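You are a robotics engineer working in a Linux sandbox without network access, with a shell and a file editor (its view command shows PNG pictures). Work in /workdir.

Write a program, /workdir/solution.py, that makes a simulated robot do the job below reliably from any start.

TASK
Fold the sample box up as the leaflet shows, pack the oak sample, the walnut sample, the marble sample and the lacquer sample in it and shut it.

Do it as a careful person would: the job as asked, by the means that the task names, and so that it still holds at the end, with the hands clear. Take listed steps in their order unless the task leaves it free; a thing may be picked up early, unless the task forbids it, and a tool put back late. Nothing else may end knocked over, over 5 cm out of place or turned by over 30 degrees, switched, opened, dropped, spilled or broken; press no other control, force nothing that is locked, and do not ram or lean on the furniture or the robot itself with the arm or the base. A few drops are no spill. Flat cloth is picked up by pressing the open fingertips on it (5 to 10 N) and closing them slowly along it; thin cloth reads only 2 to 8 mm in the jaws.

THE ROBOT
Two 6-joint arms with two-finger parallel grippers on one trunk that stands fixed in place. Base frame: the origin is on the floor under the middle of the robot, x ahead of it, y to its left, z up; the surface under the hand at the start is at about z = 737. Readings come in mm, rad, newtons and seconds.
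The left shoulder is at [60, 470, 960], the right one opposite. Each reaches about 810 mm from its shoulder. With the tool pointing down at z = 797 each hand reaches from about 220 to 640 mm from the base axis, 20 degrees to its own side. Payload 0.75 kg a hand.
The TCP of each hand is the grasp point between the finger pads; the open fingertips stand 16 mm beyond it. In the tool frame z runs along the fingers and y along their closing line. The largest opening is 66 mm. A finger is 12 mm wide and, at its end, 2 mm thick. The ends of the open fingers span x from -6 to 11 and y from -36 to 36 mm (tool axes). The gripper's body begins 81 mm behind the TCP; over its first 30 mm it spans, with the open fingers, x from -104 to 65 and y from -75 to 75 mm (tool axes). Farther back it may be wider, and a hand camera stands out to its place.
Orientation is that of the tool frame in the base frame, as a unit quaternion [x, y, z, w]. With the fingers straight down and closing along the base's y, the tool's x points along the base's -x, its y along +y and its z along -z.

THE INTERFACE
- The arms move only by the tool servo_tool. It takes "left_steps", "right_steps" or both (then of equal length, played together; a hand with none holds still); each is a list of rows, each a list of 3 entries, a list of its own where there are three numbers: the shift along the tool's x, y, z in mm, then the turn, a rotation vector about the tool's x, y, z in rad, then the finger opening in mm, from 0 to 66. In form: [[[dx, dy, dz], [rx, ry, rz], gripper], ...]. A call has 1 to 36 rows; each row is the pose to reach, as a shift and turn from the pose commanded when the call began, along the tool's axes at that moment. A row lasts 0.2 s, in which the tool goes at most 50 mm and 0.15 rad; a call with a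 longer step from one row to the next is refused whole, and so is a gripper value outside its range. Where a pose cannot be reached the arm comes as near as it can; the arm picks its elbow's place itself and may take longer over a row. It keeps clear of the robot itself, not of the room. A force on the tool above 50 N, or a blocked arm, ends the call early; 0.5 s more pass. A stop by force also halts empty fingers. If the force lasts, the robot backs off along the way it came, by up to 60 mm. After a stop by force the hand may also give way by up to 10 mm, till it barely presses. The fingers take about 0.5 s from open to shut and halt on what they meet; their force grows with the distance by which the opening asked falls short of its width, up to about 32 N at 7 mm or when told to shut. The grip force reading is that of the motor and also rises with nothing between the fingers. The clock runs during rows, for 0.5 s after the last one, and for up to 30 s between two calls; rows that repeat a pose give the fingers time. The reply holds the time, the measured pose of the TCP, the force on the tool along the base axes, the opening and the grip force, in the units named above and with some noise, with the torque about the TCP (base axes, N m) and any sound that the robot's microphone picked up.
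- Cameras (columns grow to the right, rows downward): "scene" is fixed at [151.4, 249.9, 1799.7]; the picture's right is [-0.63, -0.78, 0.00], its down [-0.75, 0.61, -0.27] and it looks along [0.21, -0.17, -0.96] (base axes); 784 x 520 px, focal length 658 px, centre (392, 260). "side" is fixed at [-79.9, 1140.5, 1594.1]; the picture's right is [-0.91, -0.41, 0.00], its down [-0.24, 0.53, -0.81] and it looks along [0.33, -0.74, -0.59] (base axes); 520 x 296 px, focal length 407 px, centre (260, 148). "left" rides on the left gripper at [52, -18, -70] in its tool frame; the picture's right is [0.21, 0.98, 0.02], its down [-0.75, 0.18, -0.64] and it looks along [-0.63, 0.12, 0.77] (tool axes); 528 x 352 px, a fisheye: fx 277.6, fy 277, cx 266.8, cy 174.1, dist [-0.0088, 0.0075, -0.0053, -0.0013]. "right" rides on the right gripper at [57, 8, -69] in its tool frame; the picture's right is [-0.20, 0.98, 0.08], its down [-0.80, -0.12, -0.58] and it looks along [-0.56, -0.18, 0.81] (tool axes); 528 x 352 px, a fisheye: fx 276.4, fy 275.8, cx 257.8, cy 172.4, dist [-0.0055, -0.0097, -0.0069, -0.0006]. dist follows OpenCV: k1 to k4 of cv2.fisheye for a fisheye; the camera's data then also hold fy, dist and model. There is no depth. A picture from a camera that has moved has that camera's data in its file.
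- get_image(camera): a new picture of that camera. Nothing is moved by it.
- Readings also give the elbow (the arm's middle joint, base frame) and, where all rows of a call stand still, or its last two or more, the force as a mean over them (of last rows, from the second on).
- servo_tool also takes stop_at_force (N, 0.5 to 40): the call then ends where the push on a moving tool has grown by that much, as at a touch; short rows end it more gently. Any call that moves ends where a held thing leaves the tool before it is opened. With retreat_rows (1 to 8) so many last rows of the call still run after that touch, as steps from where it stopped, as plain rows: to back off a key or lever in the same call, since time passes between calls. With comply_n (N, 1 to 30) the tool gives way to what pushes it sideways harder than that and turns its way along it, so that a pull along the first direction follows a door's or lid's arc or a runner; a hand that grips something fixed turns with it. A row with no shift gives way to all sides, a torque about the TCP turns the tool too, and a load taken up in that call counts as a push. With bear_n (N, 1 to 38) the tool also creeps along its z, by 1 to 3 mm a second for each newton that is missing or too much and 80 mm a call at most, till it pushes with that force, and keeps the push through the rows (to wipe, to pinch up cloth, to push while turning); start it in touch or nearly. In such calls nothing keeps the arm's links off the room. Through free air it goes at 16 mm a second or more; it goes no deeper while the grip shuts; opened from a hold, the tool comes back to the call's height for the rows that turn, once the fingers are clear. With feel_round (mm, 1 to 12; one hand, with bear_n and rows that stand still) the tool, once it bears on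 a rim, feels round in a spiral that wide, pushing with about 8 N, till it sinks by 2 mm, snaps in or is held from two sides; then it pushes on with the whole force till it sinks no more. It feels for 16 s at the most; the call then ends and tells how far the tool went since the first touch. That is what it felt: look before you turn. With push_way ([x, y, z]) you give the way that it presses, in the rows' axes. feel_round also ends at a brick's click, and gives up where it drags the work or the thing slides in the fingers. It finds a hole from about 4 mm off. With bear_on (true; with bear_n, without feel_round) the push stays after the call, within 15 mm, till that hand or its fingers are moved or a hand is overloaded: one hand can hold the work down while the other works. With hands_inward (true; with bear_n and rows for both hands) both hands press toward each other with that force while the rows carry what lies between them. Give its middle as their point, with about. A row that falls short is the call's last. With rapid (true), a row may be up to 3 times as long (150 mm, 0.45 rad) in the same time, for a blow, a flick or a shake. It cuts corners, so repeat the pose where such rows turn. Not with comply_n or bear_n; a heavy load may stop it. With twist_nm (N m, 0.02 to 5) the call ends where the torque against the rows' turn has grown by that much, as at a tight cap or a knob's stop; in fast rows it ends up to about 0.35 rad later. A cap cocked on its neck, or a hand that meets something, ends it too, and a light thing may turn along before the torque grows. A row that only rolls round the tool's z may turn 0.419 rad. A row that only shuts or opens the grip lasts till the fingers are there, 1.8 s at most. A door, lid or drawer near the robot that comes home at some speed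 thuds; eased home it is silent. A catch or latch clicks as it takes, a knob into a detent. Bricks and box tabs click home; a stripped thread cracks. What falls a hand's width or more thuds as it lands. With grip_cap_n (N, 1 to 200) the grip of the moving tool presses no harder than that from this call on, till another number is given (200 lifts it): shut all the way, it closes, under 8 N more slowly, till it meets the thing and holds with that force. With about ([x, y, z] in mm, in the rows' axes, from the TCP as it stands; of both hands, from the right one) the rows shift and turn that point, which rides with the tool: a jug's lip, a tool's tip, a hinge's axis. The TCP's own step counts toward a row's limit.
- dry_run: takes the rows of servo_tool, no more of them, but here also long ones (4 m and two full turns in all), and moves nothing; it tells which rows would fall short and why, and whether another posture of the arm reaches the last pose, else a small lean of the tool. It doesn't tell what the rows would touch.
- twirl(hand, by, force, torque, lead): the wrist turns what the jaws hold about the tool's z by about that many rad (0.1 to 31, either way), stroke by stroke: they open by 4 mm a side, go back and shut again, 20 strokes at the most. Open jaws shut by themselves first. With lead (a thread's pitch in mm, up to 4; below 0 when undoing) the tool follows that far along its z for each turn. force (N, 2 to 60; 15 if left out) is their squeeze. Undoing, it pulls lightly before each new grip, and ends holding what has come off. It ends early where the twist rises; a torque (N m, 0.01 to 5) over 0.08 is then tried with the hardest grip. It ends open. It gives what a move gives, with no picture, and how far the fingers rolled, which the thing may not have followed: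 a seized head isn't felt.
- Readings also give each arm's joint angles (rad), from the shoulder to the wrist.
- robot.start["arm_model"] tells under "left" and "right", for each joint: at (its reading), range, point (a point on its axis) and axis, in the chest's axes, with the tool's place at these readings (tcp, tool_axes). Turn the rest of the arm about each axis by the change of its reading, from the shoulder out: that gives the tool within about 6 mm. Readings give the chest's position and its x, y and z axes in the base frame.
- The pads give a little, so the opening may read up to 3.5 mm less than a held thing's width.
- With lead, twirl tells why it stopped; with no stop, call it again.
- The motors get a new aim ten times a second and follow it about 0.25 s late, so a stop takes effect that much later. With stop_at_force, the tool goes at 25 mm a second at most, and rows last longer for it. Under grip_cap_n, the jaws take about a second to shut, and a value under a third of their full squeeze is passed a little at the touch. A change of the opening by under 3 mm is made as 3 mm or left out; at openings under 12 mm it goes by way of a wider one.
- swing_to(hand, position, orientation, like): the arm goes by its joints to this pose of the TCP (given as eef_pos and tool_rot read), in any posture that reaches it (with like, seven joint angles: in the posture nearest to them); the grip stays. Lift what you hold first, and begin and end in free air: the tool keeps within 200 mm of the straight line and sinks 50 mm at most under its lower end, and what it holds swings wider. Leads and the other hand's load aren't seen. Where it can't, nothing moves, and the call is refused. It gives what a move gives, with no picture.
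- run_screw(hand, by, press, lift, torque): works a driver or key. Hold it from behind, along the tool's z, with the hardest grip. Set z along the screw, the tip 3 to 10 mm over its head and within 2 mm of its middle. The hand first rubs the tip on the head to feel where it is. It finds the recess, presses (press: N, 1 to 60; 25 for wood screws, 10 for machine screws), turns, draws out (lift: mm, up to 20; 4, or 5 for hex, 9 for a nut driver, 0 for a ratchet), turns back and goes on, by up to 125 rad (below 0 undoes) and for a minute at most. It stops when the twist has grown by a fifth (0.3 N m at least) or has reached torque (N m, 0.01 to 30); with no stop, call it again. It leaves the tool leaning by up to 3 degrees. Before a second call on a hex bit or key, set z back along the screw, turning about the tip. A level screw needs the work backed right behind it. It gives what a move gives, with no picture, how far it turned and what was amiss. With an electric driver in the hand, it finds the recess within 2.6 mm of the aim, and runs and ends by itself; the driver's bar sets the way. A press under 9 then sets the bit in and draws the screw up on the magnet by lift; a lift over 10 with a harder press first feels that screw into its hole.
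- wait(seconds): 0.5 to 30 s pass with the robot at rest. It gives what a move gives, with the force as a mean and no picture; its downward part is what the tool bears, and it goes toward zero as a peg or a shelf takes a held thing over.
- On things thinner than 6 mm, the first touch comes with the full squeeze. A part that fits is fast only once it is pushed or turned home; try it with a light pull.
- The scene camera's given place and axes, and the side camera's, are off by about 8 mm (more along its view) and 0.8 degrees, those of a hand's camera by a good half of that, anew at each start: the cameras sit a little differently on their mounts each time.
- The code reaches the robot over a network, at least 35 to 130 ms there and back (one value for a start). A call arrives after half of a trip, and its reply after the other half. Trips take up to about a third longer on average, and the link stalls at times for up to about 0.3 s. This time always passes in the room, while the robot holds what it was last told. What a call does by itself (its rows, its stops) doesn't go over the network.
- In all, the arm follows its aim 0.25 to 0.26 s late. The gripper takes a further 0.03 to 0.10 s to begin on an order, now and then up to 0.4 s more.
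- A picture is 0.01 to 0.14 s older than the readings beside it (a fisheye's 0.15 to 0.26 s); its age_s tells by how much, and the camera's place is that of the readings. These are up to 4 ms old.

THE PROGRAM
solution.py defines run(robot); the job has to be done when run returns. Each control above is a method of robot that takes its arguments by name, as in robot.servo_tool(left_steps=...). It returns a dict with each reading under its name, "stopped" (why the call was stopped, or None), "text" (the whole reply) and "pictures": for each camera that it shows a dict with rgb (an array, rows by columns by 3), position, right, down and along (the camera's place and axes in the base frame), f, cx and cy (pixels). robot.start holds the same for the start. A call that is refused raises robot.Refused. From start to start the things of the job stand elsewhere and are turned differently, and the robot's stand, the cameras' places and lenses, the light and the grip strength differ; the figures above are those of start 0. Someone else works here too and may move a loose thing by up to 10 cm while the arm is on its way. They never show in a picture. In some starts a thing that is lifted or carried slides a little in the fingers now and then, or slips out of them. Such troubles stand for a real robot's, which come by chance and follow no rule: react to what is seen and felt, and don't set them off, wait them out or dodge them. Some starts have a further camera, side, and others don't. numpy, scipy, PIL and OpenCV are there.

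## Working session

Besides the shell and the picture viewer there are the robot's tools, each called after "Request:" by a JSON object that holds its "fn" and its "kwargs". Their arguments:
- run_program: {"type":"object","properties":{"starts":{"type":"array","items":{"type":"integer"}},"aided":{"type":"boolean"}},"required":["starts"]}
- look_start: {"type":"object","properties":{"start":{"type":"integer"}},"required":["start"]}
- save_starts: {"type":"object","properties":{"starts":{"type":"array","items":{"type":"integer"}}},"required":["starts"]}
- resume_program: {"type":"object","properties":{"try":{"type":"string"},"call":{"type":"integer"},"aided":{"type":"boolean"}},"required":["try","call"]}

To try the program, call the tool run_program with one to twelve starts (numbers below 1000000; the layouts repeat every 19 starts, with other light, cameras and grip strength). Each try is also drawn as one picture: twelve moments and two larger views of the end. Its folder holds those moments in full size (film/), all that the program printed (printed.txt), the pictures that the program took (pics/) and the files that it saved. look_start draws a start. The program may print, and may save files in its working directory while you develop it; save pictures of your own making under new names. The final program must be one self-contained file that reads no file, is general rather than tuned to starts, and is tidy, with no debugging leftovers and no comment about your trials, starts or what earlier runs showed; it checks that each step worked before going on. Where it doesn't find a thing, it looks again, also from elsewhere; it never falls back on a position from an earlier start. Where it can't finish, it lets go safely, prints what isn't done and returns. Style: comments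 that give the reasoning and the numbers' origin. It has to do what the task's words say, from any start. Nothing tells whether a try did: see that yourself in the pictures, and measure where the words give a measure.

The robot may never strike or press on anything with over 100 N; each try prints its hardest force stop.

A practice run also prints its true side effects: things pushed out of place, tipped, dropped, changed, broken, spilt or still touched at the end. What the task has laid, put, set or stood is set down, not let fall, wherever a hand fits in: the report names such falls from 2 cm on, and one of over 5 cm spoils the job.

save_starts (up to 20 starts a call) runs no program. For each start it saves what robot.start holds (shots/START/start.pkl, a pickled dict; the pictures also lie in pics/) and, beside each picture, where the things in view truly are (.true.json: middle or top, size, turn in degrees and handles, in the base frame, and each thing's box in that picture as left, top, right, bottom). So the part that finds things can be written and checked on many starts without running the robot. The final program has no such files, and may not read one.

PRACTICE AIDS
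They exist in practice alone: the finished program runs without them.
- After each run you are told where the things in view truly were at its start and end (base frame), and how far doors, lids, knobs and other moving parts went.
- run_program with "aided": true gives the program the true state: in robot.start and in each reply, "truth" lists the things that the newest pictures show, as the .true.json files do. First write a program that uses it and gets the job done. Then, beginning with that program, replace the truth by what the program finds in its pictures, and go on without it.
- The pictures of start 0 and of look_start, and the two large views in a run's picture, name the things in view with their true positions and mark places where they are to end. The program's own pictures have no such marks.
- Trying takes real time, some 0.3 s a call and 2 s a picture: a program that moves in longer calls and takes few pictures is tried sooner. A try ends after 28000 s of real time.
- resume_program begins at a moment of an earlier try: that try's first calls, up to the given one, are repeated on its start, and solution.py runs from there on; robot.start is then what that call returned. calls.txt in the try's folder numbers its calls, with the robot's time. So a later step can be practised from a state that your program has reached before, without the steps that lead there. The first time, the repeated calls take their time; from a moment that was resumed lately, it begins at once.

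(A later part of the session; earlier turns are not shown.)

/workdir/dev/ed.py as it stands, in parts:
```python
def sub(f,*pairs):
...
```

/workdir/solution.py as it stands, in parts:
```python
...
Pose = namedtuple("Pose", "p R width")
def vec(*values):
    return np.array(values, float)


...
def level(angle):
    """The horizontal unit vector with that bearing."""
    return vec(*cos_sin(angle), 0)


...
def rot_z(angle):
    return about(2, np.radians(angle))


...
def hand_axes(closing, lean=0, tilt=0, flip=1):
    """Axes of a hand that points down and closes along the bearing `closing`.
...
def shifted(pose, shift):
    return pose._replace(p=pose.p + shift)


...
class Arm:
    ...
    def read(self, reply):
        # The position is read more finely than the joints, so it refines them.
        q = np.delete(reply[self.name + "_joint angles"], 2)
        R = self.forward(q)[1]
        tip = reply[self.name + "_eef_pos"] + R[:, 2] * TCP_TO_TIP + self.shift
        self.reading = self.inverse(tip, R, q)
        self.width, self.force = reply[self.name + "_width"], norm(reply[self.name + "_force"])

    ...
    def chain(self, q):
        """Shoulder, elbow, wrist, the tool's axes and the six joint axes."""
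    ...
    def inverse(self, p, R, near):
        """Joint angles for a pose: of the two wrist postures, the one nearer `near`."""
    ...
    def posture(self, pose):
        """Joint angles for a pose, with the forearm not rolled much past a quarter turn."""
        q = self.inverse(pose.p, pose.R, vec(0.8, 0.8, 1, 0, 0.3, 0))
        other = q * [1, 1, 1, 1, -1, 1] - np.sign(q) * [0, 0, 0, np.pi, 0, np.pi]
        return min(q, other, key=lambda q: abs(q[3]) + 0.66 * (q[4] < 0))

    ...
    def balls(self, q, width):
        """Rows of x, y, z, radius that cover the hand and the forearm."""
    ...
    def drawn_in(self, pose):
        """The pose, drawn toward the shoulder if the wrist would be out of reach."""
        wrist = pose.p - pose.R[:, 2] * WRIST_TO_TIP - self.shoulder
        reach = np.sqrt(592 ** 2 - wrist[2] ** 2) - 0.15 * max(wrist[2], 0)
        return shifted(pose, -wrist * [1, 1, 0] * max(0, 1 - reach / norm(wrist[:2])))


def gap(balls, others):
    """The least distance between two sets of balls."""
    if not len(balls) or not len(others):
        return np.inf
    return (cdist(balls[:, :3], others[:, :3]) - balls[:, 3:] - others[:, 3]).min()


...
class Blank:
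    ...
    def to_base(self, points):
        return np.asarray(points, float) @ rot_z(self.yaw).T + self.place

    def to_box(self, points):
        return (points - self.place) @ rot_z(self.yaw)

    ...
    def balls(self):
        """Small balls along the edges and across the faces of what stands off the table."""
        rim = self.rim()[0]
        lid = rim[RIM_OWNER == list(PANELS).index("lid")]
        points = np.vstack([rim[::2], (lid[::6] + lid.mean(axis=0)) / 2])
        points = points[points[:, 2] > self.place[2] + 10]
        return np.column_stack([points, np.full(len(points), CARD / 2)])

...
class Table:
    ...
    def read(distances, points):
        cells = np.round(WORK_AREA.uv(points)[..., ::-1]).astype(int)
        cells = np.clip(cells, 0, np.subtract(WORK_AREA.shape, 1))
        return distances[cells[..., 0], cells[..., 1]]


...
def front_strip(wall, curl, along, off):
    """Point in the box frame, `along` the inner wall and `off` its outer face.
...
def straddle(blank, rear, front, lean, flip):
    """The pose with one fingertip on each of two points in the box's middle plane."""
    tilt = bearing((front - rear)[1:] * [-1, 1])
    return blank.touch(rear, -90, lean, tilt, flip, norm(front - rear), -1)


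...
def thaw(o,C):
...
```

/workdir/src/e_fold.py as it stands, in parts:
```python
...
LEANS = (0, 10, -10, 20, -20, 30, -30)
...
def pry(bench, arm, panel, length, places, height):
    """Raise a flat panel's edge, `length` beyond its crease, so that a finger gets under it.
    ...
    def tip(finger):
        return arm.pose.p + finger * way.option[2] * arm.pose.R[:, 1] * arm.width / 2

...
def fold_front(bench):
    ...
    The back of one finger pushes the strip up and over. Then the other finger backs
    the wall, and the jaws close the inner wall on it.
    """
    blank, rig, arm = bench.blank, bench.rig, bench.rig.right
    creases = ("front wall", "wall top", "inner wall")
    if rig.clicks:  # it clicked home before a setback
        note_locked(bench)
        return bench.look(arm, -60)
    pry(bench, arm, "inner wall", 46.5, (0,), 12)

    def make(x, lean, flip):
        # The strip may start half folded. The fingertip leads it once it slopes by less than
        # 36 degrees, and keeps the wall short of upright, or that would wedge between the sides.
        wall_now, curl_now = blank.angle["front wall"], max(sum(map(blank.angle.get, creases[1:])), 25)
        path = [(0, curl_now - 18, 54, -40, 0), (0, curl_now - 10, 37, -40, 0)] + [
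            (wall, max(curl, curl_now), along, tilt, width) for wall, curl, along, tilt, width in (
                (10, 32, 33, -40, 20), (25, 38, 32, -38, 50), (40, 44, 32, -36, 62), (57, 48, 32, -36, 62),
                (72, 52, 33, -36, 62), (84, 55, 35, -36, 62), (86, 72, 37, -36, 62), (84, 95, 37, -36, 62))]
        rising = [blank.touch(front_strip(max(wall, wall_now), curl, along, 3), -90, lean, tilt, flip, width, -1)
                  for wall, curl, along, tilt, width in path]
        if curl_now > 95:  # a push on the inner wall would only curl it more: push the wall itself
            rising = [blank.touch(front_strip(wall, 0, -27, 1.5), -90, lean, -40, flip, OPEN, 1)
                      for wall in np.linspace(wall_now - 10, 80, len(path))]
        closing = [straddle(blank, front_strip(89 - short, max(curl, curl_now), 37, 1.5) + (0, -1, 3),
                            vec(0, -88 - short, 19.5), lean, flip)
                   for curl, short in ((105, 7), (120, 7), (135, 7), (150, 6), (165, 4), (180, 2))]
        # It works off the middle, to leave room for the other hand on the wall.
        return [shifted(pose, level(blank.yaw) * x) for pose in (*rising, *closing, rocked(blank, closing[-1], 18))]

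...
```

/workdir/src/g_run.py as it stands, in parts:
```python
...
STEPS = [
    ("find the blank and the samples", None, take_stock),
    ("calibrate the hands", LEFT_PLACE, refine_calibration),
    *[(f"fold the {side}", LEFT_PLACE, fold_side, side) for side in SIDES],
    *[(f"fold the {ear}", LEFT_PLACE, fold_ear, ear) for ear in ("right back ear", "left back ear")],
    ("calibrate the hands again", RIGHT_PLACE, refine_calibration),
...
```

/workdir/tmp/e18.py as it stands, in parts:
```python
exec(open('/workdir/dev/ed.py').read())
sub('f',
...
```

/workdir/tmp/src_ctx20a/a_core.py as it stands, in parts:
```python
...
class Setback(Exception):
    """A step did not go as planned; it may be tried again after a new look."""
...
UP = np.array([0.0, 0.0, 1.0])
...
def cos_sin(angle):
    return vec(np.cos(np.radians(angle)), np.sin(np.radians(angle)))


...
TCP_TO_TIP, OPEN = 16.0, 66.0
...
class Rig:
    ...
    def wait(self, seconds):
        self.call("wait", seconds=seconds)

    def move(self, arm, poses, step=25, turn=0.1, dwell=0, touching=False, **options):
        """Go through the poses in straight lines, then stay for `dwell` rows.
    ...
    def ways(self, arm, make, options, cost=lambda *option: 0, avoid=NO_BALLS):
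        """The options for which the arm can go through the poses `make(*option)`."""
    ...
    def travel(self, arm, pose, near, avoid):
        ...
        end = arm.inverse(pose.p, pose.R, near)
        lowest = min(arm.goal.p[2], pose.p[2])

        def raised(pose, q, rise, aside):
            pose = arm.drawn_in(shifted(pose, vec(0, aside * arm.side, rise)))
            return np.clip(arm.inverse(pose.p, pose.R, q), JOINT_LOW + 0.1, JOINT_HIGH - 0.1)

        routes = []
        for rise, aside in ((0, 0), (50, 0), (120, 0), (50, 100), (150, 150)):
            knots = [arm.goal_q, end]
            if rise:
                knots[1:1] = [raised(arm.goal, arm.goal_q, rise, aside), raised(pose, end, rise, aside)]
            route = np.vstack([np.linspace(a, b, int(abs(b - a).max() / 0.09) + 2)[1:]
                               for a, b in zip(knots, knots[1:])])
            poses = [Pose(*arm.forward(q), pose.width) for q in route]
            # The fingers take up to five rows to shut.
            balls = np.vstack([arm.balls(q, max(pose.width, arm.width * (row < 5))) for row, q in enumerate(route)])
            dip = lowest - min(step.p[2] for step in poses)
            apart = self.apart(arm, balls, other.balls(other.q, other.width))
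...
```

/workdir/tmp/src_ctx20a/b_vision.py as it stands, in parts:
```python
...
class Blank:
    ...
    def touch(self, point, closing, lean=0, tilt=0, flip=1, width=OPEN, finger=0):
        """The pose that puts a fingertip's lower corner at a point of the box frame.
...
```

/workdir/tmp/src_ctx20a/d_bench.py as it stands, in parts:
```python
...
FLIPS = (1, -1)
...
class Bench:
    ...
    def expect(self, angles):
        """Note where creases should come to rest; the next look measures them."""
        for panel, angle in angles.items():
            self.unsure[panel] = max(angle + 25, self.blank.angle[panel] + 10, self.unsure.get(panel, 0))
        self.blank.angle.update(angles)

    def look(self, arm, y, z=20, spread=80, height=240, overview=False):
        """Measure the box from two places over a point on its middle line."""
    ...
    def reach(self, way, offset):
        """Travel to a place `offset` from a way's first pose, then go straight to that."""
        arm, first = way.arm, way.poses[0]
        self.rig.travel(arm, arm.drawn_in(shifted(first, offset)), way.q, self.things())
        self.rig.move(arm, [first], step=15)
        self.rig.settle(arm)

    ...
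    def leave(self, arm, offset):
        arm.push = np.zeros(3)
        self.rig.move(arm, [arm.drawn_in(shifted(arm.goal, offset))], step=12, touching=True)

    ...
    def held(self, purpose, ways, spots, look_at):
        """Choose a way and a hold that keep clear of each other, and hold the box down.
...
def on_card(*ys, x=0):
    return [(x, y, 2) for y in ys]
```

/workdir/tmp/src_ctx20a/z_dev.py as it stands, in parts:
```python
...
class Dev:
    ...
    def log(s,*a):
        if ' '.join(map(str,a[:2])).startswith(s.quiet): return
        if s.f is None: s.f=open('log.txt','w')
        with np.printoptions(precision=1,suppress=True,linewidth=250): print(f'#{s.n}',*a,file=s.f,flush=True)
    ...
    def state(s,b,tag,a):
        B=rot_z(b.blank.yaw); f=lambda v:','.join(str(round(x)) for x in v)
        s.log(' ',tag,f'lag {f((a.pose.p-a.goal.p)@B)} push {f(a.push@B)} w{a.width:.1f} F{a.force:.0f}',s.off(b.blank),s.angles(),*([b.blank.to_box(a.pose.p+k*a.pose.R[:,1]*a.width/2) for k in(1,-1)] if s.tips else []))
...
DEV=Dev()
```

```bash
cd /workdir && for r in 156_start29 156_start4005; do echo "### $r"; sed -n '/===== 9/,/===== 10/p' runs/$r/log.txt | sed -n '/held fold/,$p' | grep -v "tipped\|plan \|head pan\|held thing\|dry_run" | cut -c1-135 | head -60; done
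```

```text
### 156_start29
#579 held fold the front wall (35, 0, -1) 31 ((0, 40, 2), 0, 0, -1, 66.0) 23 29 False
#589   look 0.95 [404. -21.] 1 err -1,1,0,0 WT=9(est 3)
#593   up lag 2,-1,1 push 0,0,0 w62.1 F10 err -3,-1,0,-1 WT=12
#596   curl lag 1,-2,-3 push 0,0,-3 w62.1 F10 err -3,0,0,-1 
#599   curl lag 0,-1,-1 push 0,0,-3 w62.1 F8 err -3,0,0,-1 
#600   curl lag 0,-2,-3 push 0,0,-3 w54.1 F3 err -3,0,0,-1 
#602   curl lag 2,-1,0 push 0,0,-3 w47.3 F4 err -3,0,0,-1 
#606   curl lag 0,-2,-2 push 0,0,-3 w39.3 F11 err -2,-2,0,-1 
#608   curl lag 1,-1,-2 push 0,0,-3 w30.2 F11 err -2,-2,0,-1 
#610   curl lag 1,-2,-2 push 0,0,-3 w20.3 F13 err -2,-2,0,-1 
#612   curl lag 1,-1,-2 push 0,0,-3 w8.6 F13 err -2,-2,0,-1 
#613   pinch lag 1,-1,-1 push 0,0,-3 w2.1 F13 err -2,-1,0,-1 
#619   look 0.97 [405. -20.] 2 err -1,0,0,0 WT=12(est 3) IW=1(est 9)
#619 SETBACK the front wall's tabs did not click home
#628   look 0.96 [404. -20.] 2 err -2,0,0,0 FW=1(est 6) WT=12(est -0)
#629 held fold the front wall (35, 0, -1) 29 ((0, 40, 2), 0, 0, -1, 66.0) 23 29 False
#638   look 0.95 [406. -21.] 2 err -1,1,0,0 FW=1(est 5) WT=12(est -0)
#644   up lag 0,-1,0 push 0,0,0 w61.9 F10 err -2,1,0,0 WT=9
#647   curl lag -3,-1,-3 push 0,0,-3 w61.9 F10 err -2,1,0,0 
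#650   curl lag -3,0,-3 push 0,0,-3 w61.9 F8 err -2,1,0,0 
#651   curl lag -3,-2,-4 push 0,0,-3 w54.1 F2 err -2,1,0,0 
#653   curl lag -1,0,0 push 0,0,-3 w47.1 F5 err -2,1,0,0 
#657   curl lag -2,-1,-4 push 0,0,-3 w39.0 F10 err 0,-2,0,0 
#659   curl lag -2,-1,-4 push 0,0,-3 w29.9 F11 err 0,-2,0,0 
#661   curl lag -2,-1,-3 push 0,0,-3 w20.0 F12 err 0,-2,0,0 
#663   curl lag -2,0,-3 push 0,0,-3 w9.9 F14 err 0,-2,0,0 
#664   pinch lag -2,0,-3 push 0,0,-3 w2.1 F5 err 0,-2,0,0 
#670   look 0.99 [405. -19.] 2 err -1,0,0,0 WT=9(est -0)
#670 SETBACK the front wall's tabs did not click home
#679   look 0.96 [404. -19.] 2 err -2,0,0,0 WT=9(est 0)
#686   drop 7.5 lag -4,-1,-1 push 0,0,-21 w65.5 F23 err -6,-2,0,0 
#710   look 0.95 [411.   8.] 4 err -1,0,0,-1 WT=9 IW=18(est 23)
#711 held fold the front wall (35, -10, -1) 23 ((0, 40, 2), 0, 0, -1, 66.0) 23 23 False
#722   look 0.95 [412.   8.] 4 err -1,1,0,-1 
#726   up lag 1,-1,2 push 0,0,0 w61.9 F10 err -3,0,0,-1 FW=81 WT=22 IW=32
#729   curl lag -1,0,0 push 0,0,-3 w62.4 F12 err -3,0,0,-1 FW=91 WT=25 IW=34 RFE=95 LFE=94
#732   curl lag -1,2,3 push 0,0,-5 w62.9 F11 err -3,0,0,-1 WT=31 IW=47
#733   curl lag 0,2,3 push 0,0,-5 w55.1 F8 err -3,0,0,-1 WT=33 IW=51
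#735   curl lag -1,3,5 push 0,0,-6 w47.8 F15 err -3,0,0,-1 IW=67
#739   curl lag -1,4,5 push 0,0,-6 w38.7 F13 err -3,2,0,-1 WT=29 IW=88 RS=82 LS=82
#742   curl lag -3,1,-5 push 0,0,-3 w30.7 F9 err -1,5,0,-1 FW=89 IW=114 RS=86 LS=86 RFE=90 LFE=90
#745   curl lag -4,-1,-5 push 0,0,-3 w19.2 F13 err -2,4,0,0 WT=38 IW=123 RS=87 LS=87
#747   curl lag -4,0,-6 push 0,0,-3 w9.9 F14 err -2,2,0,0 WT=57 IW=121
#748   pinch lag -4,0,-6 push 0,0,-3 w8.3 F13 err -2,2,0,-1 WT=59
#757   thumb (20, 34, 1) lag 1,-2,3 push 0,0,0 w0.0 F9 err -2,0,0,-1 
#761   thumb lag 1,-1,0 push 0,0,-49 w0.0 F35 err -2,0,0,0 WT=72 IW=108
#762 !! servo_tool heard: click, click
#762   rock 14 L34 lag -1,6,-3 push 0,0,-10 w13.0 F10 err -1,0,0,0 WT=93 IW=88 RS=90 LS=90
#763   thumb lag 0,0,-3 push 0,0,-49 w0.0 F36 err -1,0,0,0 
#764   rock 18 L38 lag -2,7,-5 push 0,0,-10 w16.1 F9 err -1,0,0,0 
#765   thumb lag -1,0,-3 push 0,0,-49 w0.0 F38 err -1,1,0,0 
#779   look 0.91 [410.   8.] 4 err -2,0,0,0 
#779 ===== 10 raise the back wall t=1648
### 156_start4005
#859 held fold the front wall (35, 0, -1) 22 ((0, 40, 2), 0, 0, -1, 66.0) 23 22 False
#868   look 0.98 [396. -21.] 0 err -1,-2,0,0 WT=0(est 4)
#875   up lag 3,-3,1 push 0,0,0 w62.0 F10 err -3,-6,0,-2 FW=88 WT=7 IW=28 LS=75 RFE=89 LFE=89
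#878   curl lag 2,-3,0 push 0,0,-3 w62.0 F13 err -3,-6,0,-2 FW=94 WT=12 IW=35 RFE=115 LFE=107
#881   curl lag 2,0,3 push 0,0,-5 w62.5 F14 err -3,-6,0,-2 WT=20 IW=50 RFE=119
#882   curl lag 2,2,5 push 0,0,-6 w55.2 F11 err -3,-6,0,-2 IW=52 LFE=110
#884   curl lag 3,3,12 push 0,0,-19 w48.2 F14 err -3,-6,0,-2 IW=56
#888   curl lag 5,5,16 push 0,0,-22 w41.1 F30 err -6,-5,0,-2 WT=25 IW=66 RS=81 LS=81 RFE=111
#890   curl lag 6,10,23 push 0,0,-22 w31.5 F35 err -7,-4,0,-2 
#892   curl lag 6,11,27 push 0,0,-22 w25.7 F38 err -7,-4,0,-2 FW=92 WT=18 IW=82 RS=83 LS=83 RFE=108
#894   curl lag 8,12,30 push 0,0,-22 w19.8 F41 err -8,-5,0,-2 WT=13 IW=92 RFE=106 LFE=106
#895   pinch lag 9,10,29 push 0,0,-22 w6.6 F40 err -10,-10,0,-1 WT=22 IW=132 RS=88 LS=88 RFE=90 LFE=90
#899   thumb (20, 34, 1) lag 1,-1,1 push 0,0,0 w0.0 F12 err -10,-1,0,-1 
#903   thumb lag 1,0,0 push 0,0,-46 w0.0 F35 err -10,-1,0,-1 
#904   rock 14 L37 lag 0,0,2 push 0,0,-10 w6.2 F19 err -10,-1,0,-1 WT=37 IW=129
#905   thumb lag 2,3,-3 push 0,0,-46 w0.0 F33 err -10,-1,0,-1 WT=60 IW=119
#906 !! servo_tool stopped in row 4 (left hand): the force on the tool passed its limit at 70 N (the readings are from after the stop);
#906 SETBACK the right arm was stopped: stopped in row 4 (left hand): the force on the tool passed its limit at 70 N (the readings are 
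#925   look 0.93 [391. -24.] 1 err -1,-2,0,0 FW=54 WT=31(est 27) IW=77 RS=80 LS=80 RFE=85 LFE=83
#926 held fold the front wall (48, 0, -1) 30 ((0, 40, 2), 0, 0, -1, 66.0) 23 30 False
#934   look 0.83 [392. -25.] 1 err -1,-1,0,0 WT=31(est 27)
#939   up lag 0,-2,-2 push 0,0,0 w66.0 F7 err -2,-1,0,0 FW=70 WT=29 IW=73 LFE=86
#940   curl lag 0,-4,-2 push 0,0,-3 w66.0 F5 err -2,-1,0,0 
#941   curl lag 0,-4,-1 push 0,0,-3 w66.0 F7 err -2,-1,0,0 FW=74
#944   curl lag -1,0,-1 push 0,0,-3 w54.2 F4 err -2,-1,0,0 IW=78 RS=82 LS=82
#946   curl lag 0,1,1 push 0,0,-4 w48.5 F3 err -2,-1,0,0 FW=77 IW=85 RS=85 LS=85 RFE=88 LFE=88
#950   curl lag 0,2,1 push 0,0,-4 w40.7 F11 err -2,-3,0,0 FW=81 WT=34 IW=93 RS=88 LS=88
#952   curl lag 0,1,-1 push 0,0,-3 w29.1 F11 err -2,0,0,0 FW=86 WT=41 IW=103
#954   curl lag 0,1,0 push 0,0,-3 w19.6 F12 err -2,0,0,0 FW=89 WT=47 IW=113
#957   curl lag -1,0,-2 push 0,0,-3 w9.8 F13 err -2,-1,0,0 WT=58 IW=120 RFE=90 LFE=90
#958   pinch lag 0,1,-2 push 0,0,-3 w8.1 F9 err -2,-2,0,0 
#966   thumb (20, 26, 1) lag 0,0,1 push 0,0,0 w0.0 F6 err -2,-3,0,0 
#970   thumb lag 0,4,-1 push 0,0,-45 w0.0 F35 err -2,-3,0,0 WT=62 IW=117
#971 !! servo_tool stopped in row 3 (left hand): the force on the tool passed its limit at 56 N (the readings are from after the stop);
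#971 SETBACK the right arm was stopped: stopped in row 3 (left hand): the force on the tool passed its limit at 56 N (the readings are 
#991   look 0.79 [389. -14.] 1 err -1,0,0,0 FW=54 WT=32(est 23) IW=77(est 82) RS=80 LS=80 RFE=85 LFE=84
#992 held fold the front wall (35, 0, -1) 32 ((0, 40, 2), 0, 15, 1, 66.0) 15 25 False
#1003   look 0.95 [390. -15.] 1 err -1,0,0,0 WT=32(est 23) IW=77(est 82)
#1008   up lag 2,-3,-3 push 0,0,0 w66.0 F8 err -2,0,0,0 FW=70 WT=29 IW=73 LFE=87
#1009   curl lag 1,-5,-3 push 0,0,-3 w66.0 F5 err -2,0,0,0 FW=72
#1010   curl lag 1,-5,-3 push 0,0,-3 w66.0 F8 err -2,0,0,0 FW=76 LFE=90
#1013   curl lag -1,-1,-1 push 0,0,-3 w54.1 F6 err -2,0,0,0 FW=79 IW=75 RFE=87 LFE=87
#1015   curl lag 2,0,0 push 0,0,-3 w44.5 F4 err -2,0,0,0 FW=84 IW=85 RS=83 LS=83
#1019   curl lag 1,1,1 push 0,0,-4 w40.7 F10 err -2,-2,0,0 WT=34 IW=92 RS=85 LS=85
#1021   curl lag 0,0,-1 push 0,0,-3 w28.5 F11 err -2,1,0,0 FW=88 WT=42 IW=102 RFE=89 LFE=89
#1023   curl lag 1,0,0 push 0,0,-3 w19.1 F11 err -2,-1,0,0 WT=48 IW=112
#1025   curl lag 1,1,0 push 0,0,-3 w9.4 F12 err -3,-2,0,0 FW=90 WT=58 IW=120 RS=88 LS=88
#1026   pinch lag 1,1,0 push 0,0,-3 w8.1 F6 err -3,-2,0,0 
#1031   thumb (28, 26, 1) lag 0,-1,1 push 0,0,0 w0.0 F13 err -3,-3,0,0 
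#1035   thumb lag 1,2,-1 push 0,0,-39 w0.0 F32 err -3,-3,0,0 WT=61
#1036 !! servo_tool heard: click, click
#1036   rock 14 L30 lag 1,5,-2 push 0,0,-10 w12.3 F14 err -3,-3,0,0 WT=81 IW=100
#1037   thumb lag 1,3,-3 push 0,0,-39 w0.0 F30 err -3,-3,0,0 
#1038   rock 18 L21 lag -3,4,-4 push 0,0,-10 w15.0 F15 err 1,-1,0,0 
#1039   thumb lag 0,15,-27 push 0,0,-39 w0.0 F20 err 1,-2,0,0 
#1048   look 0.94 [368. -18.] -2 err -1,-3,0,0 WT=79(est 89) IW=100(est 90)
#1048 ===== 10 raise the back wall t=2190
```

```bash
cd /workdir && ls dev; ls runs/158_start5040/*.pkz | tr '\n' ' ' | cut -c1-900; echo; cat > tmp/thumbgap.py <<'E'
import sys,pickle,zlib
sys.path.insert(0,'/workdir')
from solution import *
def load(f):
    st=pickle.loads(zlib.decompress(open(f,'rb').read())); return thaw(st[0],{}),st
for run,opt,th in (('158_start5040',(48,-10,-1),None),('158_start5002',(35,-10,-1),(20,42,1)),('158_start5059',(35,0,-1),(20,34,1))):
    b,st=load(f'/workdir/runs/{run}/front.pkz'); rig,blank=b.rig,b.blank
    x,lean,flip=opt
    pin=shifted(straddle(blank,front_strip(87,180,37,1.5)+(0,-1,3),vec(0,-90,19.5),lean,flip),level(blank.yaw)*x)
    qr=rig.right.posture(pin); rb=rig.right.balls(qr,8)
    print(run,'right q',qr.round(2),'wrist',blank.to_box(rig.right.chain(qr)[2]).round(),'elbow',blank.to_box(rig.right.chain(qr)[1]).round(),'drift',(rig.right.drift-rig.left.drift).round())
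    for t in ([th] if th else [])+[(20,26,1),(28,26,1),(20,42,1),(28,42,1),(20,34,-1)]:
        R=rot_z(blank.yaw)@hand_axes(0,*t); pose=Pose(blank.to_base((-60,-82.5,62))-25*R[:,2],R,0)
        a=rig.left; end=a.posture(pose); out=[]
        for rise,aside in ((50,0),(120,0),(0,100),(25,120),(50,100),(150,150)):
            p=a.drawn_in(shifted(pose,vec(0,aside,rise))); q=a.inverse(p.p,p.R,end)
            gs=[gap(a.balls(k,0),rb) for k in np.linspace(q,end,12)]
            out.append(f'{rise},{aside}:{min(gs):.0f}')
        lb=a.balls(end,0); D=cdist(lb[:,:3],rb[:,:3])-lb[:,3:]-rb[:,3]; i,j=np.unravel_index(D.argmin(),D.shape)
        print('  ',t,'end gap',round(D.min()),(i,j),' '.join(out))
E
python3 tmp/thumbgap.py
```

```text
build.py
cam.py
e1.py
e10.py
e11.py
e12.py
e13.py
e14.py
e15.py
e16.py
e17.py
e18.py
e19.py
e2.py
e20.py
e21.py
e22.py
e23.py
e24.py
e25.py
e26.py
e3.py
e4.py
e5.py
e6.py
e7.py
e8.py
e9.py
ed.py
f1.py
front.py
glare_s.py
glare_t.py
jfit.py
jl.py
kin.py
kin0.py
kin2.sh
kin3.py
l.sh
last.sh
lib0.py
lib1.py
lib2.py
load.py
logs.sh
maps.py
mk.py
mkx.sh
off.py
oncard.py
oncard2.py
ov.py
ov_fn.py
plan.py
plot.py
prim.py
pry.sh
pry2.py
pry3.py
pry4.py
prysum.py
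r.sh
restep.txt
sheet.py
slide.py
slots.py
sum.py
tip.py
trk.py
vis0.py
x18.py
x18b.py
x19.py
x20.py
x21.py
runs/158_start5040/front.pkz runs/158_start5040/look_0141.pkz runs/158_start5040/look_0165.pkz runs/158_start5040/look_0181.pkz runs/158_start5040/look_0193.pkz runs/158_start5040/look_0209.pkz runs/158_start5040/look_0224.pkz runs/158_start5040/look_0250.pkz runs/158_start5040/look_0265.pkz runs/158_start5040/look_0285.pkz runs/158_start5040/look_0341.pkz runs/158_start5040/look_0351.pkz runs/158_start5040/look_0367.pkz runs/158_start5040/look_0398.pkz runs/158_start5040/look_0410.pkz runs/158_start5040/look_0428.pkz runs/158_start5040/look_0437.pkz runs/158_start5040/look_0449.pkz runs/158_start5040/look_0466.pkz runs/158_start5040/look_0481.pkz runs/158_start5040/look_0515.pkz runs/158_start5040/look_0530.pkz runs/158_start5040/look_0547.pkz runs/158_start5040/look_0569.pkz runs/158_start5040/look_0579.pkz runs/158_start5040/look_0630.pkz runs/158_start5040/look_0641.pkz runs/158_star

158_start5040 right q [ 0.79  0.81  1.27 -0.14  0.94  0.73] wrist [ 16. -84. 233.] elbow [-192. -244.  378.] drift [-7.  1. -4.]
   (20, 26, 1) end gap 20 (np.int64(2), np.int64(15)) 50,0:-2 120,0:-12 0,100:20 25,120:20 50,100:18 150,150:10
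   (28, 26, 1) end gap 21 (np.int64(2), np.int64(15)) 50,0:16 120,0:8 0,100:21 25,120:21 50,100:21 150,150:21
   (20, 42, 1) end gap 30 (np.int64(2), np.int64(15)) 50,0:27 120,0:17 0,100:30 25,120:30 50,100:30 150,150:27
   (28, 42, 1) end gap 31 (np.int64(2), np.int64(15)) 50,0:27 120,0:24 0,100:31 25,120:31 50,100:31 150,150:28
   (20, 34, -1) end gap 25 (np.int64(3), np.int64(15)) 50,0:17 120,0:4 0,100:25 25,120:25 50,100:25 150,150:24
158_start5002 right q [ 0.79  0.84  1.21 -0.13  0.96  0.65] wrist [  3. -84. 233.] elbow [-219. -230.  371.] drift [-7.  0. -4.]
   (20, 42, 1) end gap 18 (np.int64(2), np.int64(15)) 50,0:15 120,0:-2 0,100:18 25,120:18 50,100:18 150,150:15
   (20, 26, 1) end gap 5 (np.int64(17), np.int64(19)) 50,0:-19 120,0:-25 0,100:5 25,120:4 50,100:1 150,150:-8
   (28, 26, 1) end gap 10 (np.int64(2), np.int64(15)) 50,0:-1 120,0:-7 0,100:10 25,120:10 50,100:10 150,150:9
   (20, 42, 1) end gap 18 (np.int64(2), np.int64(15)) 50,0:15 120,0:-2 0,100:18 25,120:18 50,100:18 150,150:15
   (28, 42, 1) end gap 19 (np.int64(2), np.int64(15)) 50,0:15 120,0:12 0,100:19 25,120:19 50,100:19 150,150:16
   (20, 34, -1) end gap 13 (np.int64(3), np.int64(15)) 50,0:6 120,0:-12 0,100:13 25,120:13 50,100:13 150,150:12
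158_start5059 right q [ 0.78  0.91  1.06 -0.01  1.18  0.6 ] wrist [ 35. -84. 235.] elbow [-194. -239.  352.] drift [-7.  1. -4.]
   (20, 34, 1) end gap 24 (np.int64(2), np.int64(15)) 50,0:17 120,0:4 0,100:24 25,120:23 50,100:23 150,150:22
   (20, 26, 1) end gap 19 (np.int64(2), np.int64(15)) 50,0:-2 120,0:-9 0,100:19 25,120:18 50,100:18 150,150:13
   (28, 26, 1) end gap 20 (np.int64(2), np.int64(15)) 50,0:16 120,0:10 0,100:20 25,120:20 50,100:20 150,150:19
   (20, 42, 1) end gap 30 (np.int64(2), np.int64(15)) 50,0:24 120,0:16 0,100:30 25,120:29 50,100:29 150,150:26
   (28, 42, 1) end gap 31 (np.int64(2), np.int64(15)) 50,0:24 120,0:22 0,100:31 25,120:30 50,100:30 150,150:27
   (20, 34, -1) end gap 24 (np.int64(3), np.int64(15)) 50,0:21 120,0:6 0,100:24 25,120:23 50,100:23 150,150:22
```

```bash
cd /workdir && python3 - <<'E'
exec(open('/workdir/dev/ed.py').read())
sub('a','''((0, 0), (50, 0), (120, 0), (50, 100), (150, 150)):
            knots = [arm.goal_q, end]
            if rise:''','''((0, 0), (50, 0), (120, 0), (0, 120), (50, 100), (150, 150)):
            knots = [arm.goal_q, end]
            if rise or aside:''')
sub('e','''        if curl_now > 95:  # a push on the inner wall would only curl it more: push the wall itself
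            rising = [blank.touch(front_strip(wall, 0, -27, 1.5), -90, lean, -40, flip, OPEN, 1)
                      for wall in np.linspace(wall_now - 10, 80, len(path))]
        closing = [straddle(blank, front_strip(89 - short, max(curl, curl_now), 37, 1.5) + (0, -1, 3),
''','''        if curl_now > 85:
            # A push on the inner wall would only curl it more, so the front wall's top rides on the other
            # pad, 12 mm from its tip. That starts low, as a strip that has not locked may yet spring out.
            rising = [blank.touch(front_strip(wall, 0, -7, 1.5) + 12 * vec(0, *cos_sin(-max(wall, 50))),
                                  -90, lean, -40, flip, OPEN, 1)
                      for wall in np.linspace(np.clip(wall_now - 12, 15, 40), 80, len(path))]
        closing = [straddle(blank, front_strip(89 - short, curl, 37, 1.5) + (0, -1, 3),
''','''    pry(bench, arm, "inner wall", 46.5, (0,), 12)
''','''    # After a setback the edge may be lower than it looks, so now and then more is asked for.
    pry(bench, arm, "inner wall", 46.5, (0,), 17 if bench.setbacks % 3 == 1 else 12)
''')
E
grep -n "def height" -A 8 src/b_vision.py; grep -n "def cos_sin" -A 3 src/a_core.py
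cat > tmp/hook9.py <<'E'
DEV.patience=22
_lock,_front=lock_front,fold_front
DEV.mode=None
def lock_front(bench,thumb):
    if DEV.mode is None:
        DEV.mode=int(abs(bench.rig.robot.start['left_eef_pos'][0]+bench.rig.robot.start['right_force'][0])*10)%3
        DEV.log('HOOK mode',DEV.mode)
        if DEV.mode: raise Setback('forced')
    _lock(bench,thumb)
def _front2(bench):
    if DEV.mode==2:
        DEV.mode=0
        blank,rig,arm=bench.blank,bench.rig,bench.rig.right
        def make(lean,flip):
            return [blank.touch(front_strip(w,105,6,1.5),-90,lean,-15,flip,0) for w in np.linspace(blank.angle['front wall']+6,0,7)]
        way=bench.held('press down',rig.ways(arm,make,product(LEANS,FLIPS),lambda l,f:abs(l)),on_card(40,65,110),[-110])
        bench.reach(way._replace(poses=[shifted(way.poses[0],UP*8)]),UP*40); rig.move(arm,way.poses[1:],step=6,touching=True); DEV.state(bench,'down',arm); rig.wait(3)
        bench.leave(arm,UP*50+level(blank.yaw-90)*20); bench.expect({'front wall':40,'wall top':25,'inner wall':80}); bench.look(arm,-110)
    _front(bench)
STEPS[9]=(STEPS[9][0],STEPS[9][1],_front2)
E
python3 dev/mk.py tmp/hook9.py
```

```text
229:    def height(self, panel):
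230-        return self.rim()[0][RIM_OWNER == list(PANELS).index(panel), 2].max() - self.place[2]
231-
232-    def balls(self):
233-        """Small balls along the edges and across the faces of what stands off the table."""
234-        rim = self.rim()[0]
235-        lid = rim[RIM_OWNER == list(PANELS).index("lid")]
236-        points = np.vstack([rim[::2], (lid[::6] + lid.mean(axis=0)) / 2])
237-        points = points[points[:, 2] > self.place[2] + 10]
--
393:    def heights():
394-        tips = [arm.forward(reading + arm.offset) for arm, reading in touches]
395-        return [(p[2] - 6 * abs(R[2, 0]) - blanks[0].place[2] - CARD) / 0.3 for p, R in tips]
396-
397-    goals = [arm.goal_q - arm.offset for arm in rig.arms]
398-    result = fit(sightings, apply, vec(*arm_spread * 2, 8, *[30, 30, 6, 3, 3] * len(blanks)), searches, heights)
399-    for arm, goal in zip(rig.arms, goals):
400-        arm.goal_q = goal + arm.offset
401-        arm.goal = Pose(*arm.forward(arm.goal_q), arm.goal.width)
53:def cos_sin(angle):
54-    return vec(np.cos(np.radians(angle)), np.sin(np.radians(angle)))
55-
56-
2776 lines
```

Request:
{"fn": "run_program", "kwargs": {"starts": [5010,5011,5012,5013,5014,5015,5016,5017,5018,5097,5026,5028], "aided": true}}

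```text
start 5010: the program ran to its end; ended at 1967 s after 833 calls; force stops 0; side effects: none; picture: runs/159_start5010/film.png
truly, at the start (base frame, mm): sample box middle [481.0, 32.0, 735.0], turned 7.0 degrees; oak sample middle [460.0, -227.0, 742.0], turned -83.0 degrees; sample box inside top [480.0, 34.0, 736.0], turned 7.0 degrees; walnut sample middle [374.0, -199.0, 742.0], turned 96.0 degrees; marble sample middle [605.0, -163.0, 742.0], turned -25.0 degrees; lacquer sample middle [304.0, -123.0, 742.0], turned -31.0 degrees; sample box left back ear middle [353.0, 128.0, 735.0], turned to 0.0 degrees (shut 90.0, open 0.0); sample box left side middle [366.0, 19.0, 735.0], turned to 0.0 degrees (shut 90.0, open 0.0); sample box inner wall middle [500.0, -131.0, 735.0], turned to -0.0 degrees (shut 90.0, open 0.0); sample box back wall middle [467.0, 142.0, 735.0], turned to -0.0 degrees (shut 90.0, open 0.0); sample box left front ear middle [379.0, -93.0, 735.0], turned to -0.0 degrees (shut 90.0, open 0.0); sample box wall top middle [497.0, -105.0, 735.0], turned to -0.0 degrees (shut 90.0, open 0.0); sample box left lid wing middle [350.0, 238.0, 735.0], turned to 0.0 degrees (shut 90.0, open 0.0); sample box front wall middle [494.0, -78.0, 735.0], turned to -0.0 degrees (shut 90.0, open 0.0); sample box lid middle [455.0, 247.0, 735.0], turned to 0.0 degrees (shut 90.0, open 0.0); sample box right back ear middle [582.0, 156.0, 735.0], turned to 0.0 degrees (shut 90.0, open 0.0)
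truly, at the end (base frame, mm): sample box middle [396.0, -43.0, 735.0], turned -3.0 degrees; oak sample middle [432.0, -4.0, 745.0], turned -2.0 degrees; sample box inside top [396.0, -42.0, 736.0], turned -3.0 degrees; walnut sample middle [364.0, -3.0, 745.0], turned 177.0 degrees; marble sample middle [427.0, -74.0, 745.0], turned -1.0 degrees; lacquer sample middle [363.0, -73.0, 745.0], turned -3.0 degrees; sample box wall top middle [392.0, -127.0, 783.0], turned to 92.7 degrees (shut 90.0, open 0.0); sample box left front ear middle [329.0, -124.0, 759.0], turned to 89.6 degrees (shut 90.0, open 0.0); sample box front wall middle [392.0, -130.0, 759.0], turned to 89.4 degrees (shut 90.0, open 0.0); sample box inner wall middle [392.0, -123.0, 759.0], turned to 86.5 degrees (shut 90.0, open 0.0); sample box lid flap middle [392.0, -119.0, 763.0], turned to 86.8 degrees (shut 90.0, open 0.0); sample box right front ear middle [454.0, -130.0, 759.0], turned to 89.6 degrees (shut 90.0, open 0.0); sample box left back ear middle [335.0, 43.0, 759.0], turned to 89.4 degrees (shut 90.0, open 0.0); sample box left side middle [304.0, -39.0, 759.0], turned to 89.6 degrees (shut 90.0, open 0.0); sample box left lid wing middle [310.0, -35.0, 764.0], turned to 92.4 degrees (shut 90.0, open 0.0); sample box lid middle [396.0, -36.0, 782.0], turned to 92.8 degrees (shut 90.0, open 0.0)
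truly, parts that move: sample box left back ear turns from 90 (shut) to 0 (open) degrees: 0 at the start, 0 to 154.1 on the way, 89.4 at the end; sample box left side turns from 90 (shut) to 0 (open) degrees: 0 at the start, 0 to 133 on the way, 89.6 at the end; sample box inner wall turns from 90 (shut) to 0 (open) degrees: -0 at the start, -0.3 to 109.7 on the way, 86.5 at the end; sample box back wall turns from 90 (shut) to 0 (open) degrees: -0 at the start, -1.7 to 90.6 on the way, 87.4 at the end; sample box left front ear turns from 90 (shut) to 0 (open) degrees: -0 at the start, -0 to 141.5 on the way, 89.6 at the end; sample box wall top turns from 90 (shut) to 0 (open) degrees: -0 at the start, -0 to 97.5 on the way, 92.7 at the end; sample box left lid wing turns from 90 (shut) to 0 (open) degrees: 0 at the start, 0 to 155.6 on the way, 92.4 at the end; sample box front wall turns from 90 (shut) to 0 (open) degrees: -0 at the start, -0.1 to 91.4 on the way, 89.4 at the end

start 5011: the program ran to its end; ended at 1881 s after 809 calls; force stops 1, the hardest at 50 N; side effects: none; picture: runs/159_start5011/film.png
truly, at the start (base frame, mm): sample box middle [399.0, 244.0, 738.0], turned 7.0 degrees; oak sample middle [419.0, -22.0, 746.0], turned 65.0 degrees; sample box inside top [399.0, 246.0, 740.0], turned 7.0 degrees; walnut sample middle [294.0, -173.0, 746.0], turned -64.0 degrees; marble sample middle [284.0, -68.0, 746.0], turned 9.0 degrees; lacquer sample middle [429.0, -147.0, 746.0], turned 75.0 degrees; sample box front wall middle [413.0, 134.0, 738.0], turned to -0.0 degrees (shut 90.0, open 0.0); sample box right side middle [514.0, 259.0, 738.0], turned to 0.0 degrees (shut 90.0, open 0.0); sample box back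 wall middle [385.0, 354.0, 738.0], turned to -0.0 degrees (shut 90.0, open 0.0); sample box left side middle [285.0, 229.0, 738.0], turned to 0.0 degrees (shut 90.0, open 0.0); sample box wall top middle [417.0, 107.0, 738.0], turned to -0.0 degrees (shut 90.0, open 0.0); sample box right front ear middle [528.0, 147.0, 738.0], turned to -0.0 degrees (shut 90.0, open 0.0); sample box inner wall middle [420.0, 80.0, 738.0], turned to 0.0 degrees (shut 90.0, open 0.0); sample box left front ear middle [299.0, 118.0, 738.0], turned to -0.0 degrees (shut 90.0, open 0.0); sample box right back ear middle [500.0, 368.0, 738.0], turned to 0.0 degrees (shut 90.0, open 0.0); sample box left back ear middle [271.0, 339.0, 738.0], turned to 0.0 degrees (shut 90.0, open 0.0)
truly, at the end (base frame, mm): sample box middle [393.0, -29.0, 738.0], turned 4.0 degrees; oak sample middle [425.0, 13.0, 749.0], turned -175.0 degrees; sample box inside top [393.0, -27.0, 740.0], turned 4.0 degrees; walnut sample middle [358.0, 7.0, 749.0], turned 3.0 degrees; marble sample middle [363.0, -62.0, 749.0], turned 5.0 degrees; lacquer sample middle [428.0, -58.0, 749.0], turned -177.0 degrees; sample box left front ear middle [336.0, -116.0, 762.0], turned to 89.6 degrees (shut 90.0, open 0.0); sample box wall top middle [398.0, -112.0, 786.0], turned to 89.0 degrees (shut 90.0, open 0.0); sample box front wall middle [398.0, -116.0, 762.0], turned to 89.4 degrees (shut 90.0, open 0.0); sample box inner wall middle [398.0, -109.0, 763.0], turned to 90.2 degrees (shut 90.0, open 0.0); sample box lid flap middle [398.0, -104.0, 766.0], turned to 86.9 degrees (shut 90.0, open 0.0); sample box right front ear middle [461.0, -108.0, 762.0], turned to 89.6 degrees (shut 90.0, open 0.0); sample box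 left back ear middle [323.0, 50.0, 762.0], turned to 89.4 degrees (shut 90.0, open 0.0); sample box back wall middle [387.0, 59.0, 762.0], turned to 87.3 degrees (shut 90.0, open 0.0); sample box left side middle [301.0, -35.0, 762.0], turned to 89.4 degrees (shut 90.0, open 0.0); sample box left lid wing middle [306.0, -31.0, 767.0], turned to 91.2 degrees (shut 90.0, open 0.0)
truly, parts that move: sample box front wall turns from 90 (shut) to 0 (open) degrees: -0 at the start, -0.1 to 93.4 on the way, 89.4 at the end; sample box right side turns from 90 (shut) to 0 (open) degrees: 0 at the start, 0 to 135.4 on the way, 89.4 at the end; sample box back wall turns from 90 (shut) to 0 (open) degrees: -0 at the start, -0.1 to 90.6 on the way, 87.3 at the end; sample box left side turns from 90 (shut) to 0 (open) degrees: 0 at the start, 0 to 136.2 on the way, 89.4 at the end; sample box wall top turns from 90 (shut) to 0 (open) degrees: -0 at the start, -0 to 92.1 on the way, 89 at the end; sample box right front ear turns from 90 (shut) to 0 (open) degrees: -0 at the start, -2.1 to 146.8 on the way, 89.6 at the end; sample box inner wall turns from 90 (shut) to 0 (open) degrees: 0 at the start, -0.4 to 123.1 on the way, 90.2 at the end; sample box left front ear turns from 90 (shut) to 0 (open) degrees: -0 at the start, -3.6 to 143.8 on the way, 89.6 at the end

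start 5012: the program ran to its end; ended at 1938 s after 839 calls; force stops 0; side effects: none; picture: runs/159_start5012/film.png
truly, at the start (base frame, mm): sample box middle [472.0, 234.0, 736.0], turned 2.0 degrees; oak sample middle [567.0, -74.0, 744.0], turned 161.0 degrees; sample box inside top [472.0, 236.0, 737.0], turned 2.0 degrees; walnut sample middle [350.0, -78.0, 744.0], turned -57.0 degrees; marble sample middle [543.0, -199.0, 744.0], turned 155.0 degrees; lacquer sample middle [465.0, -111.0, 744.0], turned -110.0 degrees; sample box left front ear middle [362.0, 117.0, 736.0], turned to -0.0 degrees (shut 90.0, open 0.0); sample box left side middle [357.0, 229.0, 736.0], turned to 0.0 degrees (shut 90.0, open 0.0); sample box front wall middle [477.0, 123.0, 736.0], turned to -0.0 degrees (shut 90.0, open 0.0); sample box wall top middle [478.0, 96.0, 736.0], turned to -0.0 degrees (shut 90.0, open 0.0); sample box inner wall middle [479.0, 69.0, 736.0], turned to 0.0 degrees (shut 90.0, open 0.0); sample box left back ear middle [352.0, 339.0, 736.0], turned to 0.0 degrees (shut 90.0, open 0.0); sample box right front ear middle [592.0, 126.0, 736.0], turned to -0.0 degrees (shut 90.0, open 0.0); sample box back wall middle [468.0, 345.0, 736.0], turned to -0.0 degrees (shut 90.0, open 0.0); sample box right side middle [588.0, 239.0, 736.0], turned to 0.0 degrees (shut 90.0, open 0.0)
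truly, at the end (base frame, mm): sample box middle [394.0, -32.0, 736.0], turned 1.0 degrees; oak sample middle [429.0, 8.0, 747.0], turned -179.0 degrees; sample box inside top [394.0, -30.0, 737.0], turned 1.0 degrees; walnut sample middle [364.0, 9.0, 747.0], turned 1.0 degrees; marble sample middle [365.0, -63.0, 747.0], turned -179.0 degrees; lacquer sample middle [431.0, -63.0, 747.0], turned 1.0 degrees; sample box wall top middle [396.0, -115.0, 784.0], turned to 90.0 degrees (shut 90.0, open 0.0); sample box left front ear middle [333.0, -116.0, 760.0], turned to 89.6 degrees (shut 90.0, open 0.0); sample box front wall middle [396.0, -119.0, 760.0], turned to 89.4 degrees (shut 90.0, open 0.0); sample box inner wall middle [395.0, -111.0, 760.0], turned to 89.2 degrees (shut 90.0, open 0.0); sample box lid flap middle [395.0, -107.0, 764.0], turned to 86.9 degrees (shut 90.0, open 0.0); sample box right front ear middle [458.0, -114.0, 760.0], turned to 89.6 degrees (shut 90.0, open 0.0); sample box left back ear middle [329.0, 51.0, 760.0], turned to 89.4 degrees (shut 90.0, open 0.0); sample box back wall middle [393.0, 56.0, 760.0], turned to 87.4 degrees (shut 90.0, open 0.0); sample box left side middle [303.0, -33.0, 760.0], turned to 89.6 degrees (shut 90.0, open 0.0); sample box left lid wing middle [308.0, -29.0, 765.0], turned to 92.4 degrees (shut 90.0, open 0.0)
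truly, parts that move: sample box left front ear turns from 90 (shut) to 0 (open) degrees: -0 at the start, -3.3 to 144.1 on the way, 89.6 at the end; sample box left side turns from 90 (shut) to 0 (open) degrees: 0 at the start, 0 to 136.1 on the way, 89.6 at the end; sample box front wall turns from 90 (shut) to 0 (open) degrees: -0 at the start, -0.1 to 90.6 on the way, 89.4 at the end; sample box wall top turns from 90 (shut) to 0 (open) degrees: -0 at the start, -0 to 94 on the way, 90 at the end; sample box inner wall turns from 90 (shut) to 0 (open) degrees: 0 at the start, -0.3 to 124.1 on the way, 89.2 at the end; sample box left back ear turns from 90 (shut) to 0 (open) degrees: 0 at the start, -3.3 to 156.8 on the way, 89.4 at the end; sample box right front ear turns from 90 (shut) to 0 (open) degrees: -0 at the start, -0 to 147.9 on the way, 89.6 at the end; sample box back wall turns from 90 (shut) to 0 (open) degrees: -0 at the start, -1.1 to 90.6 on the way, 87.4 at the end

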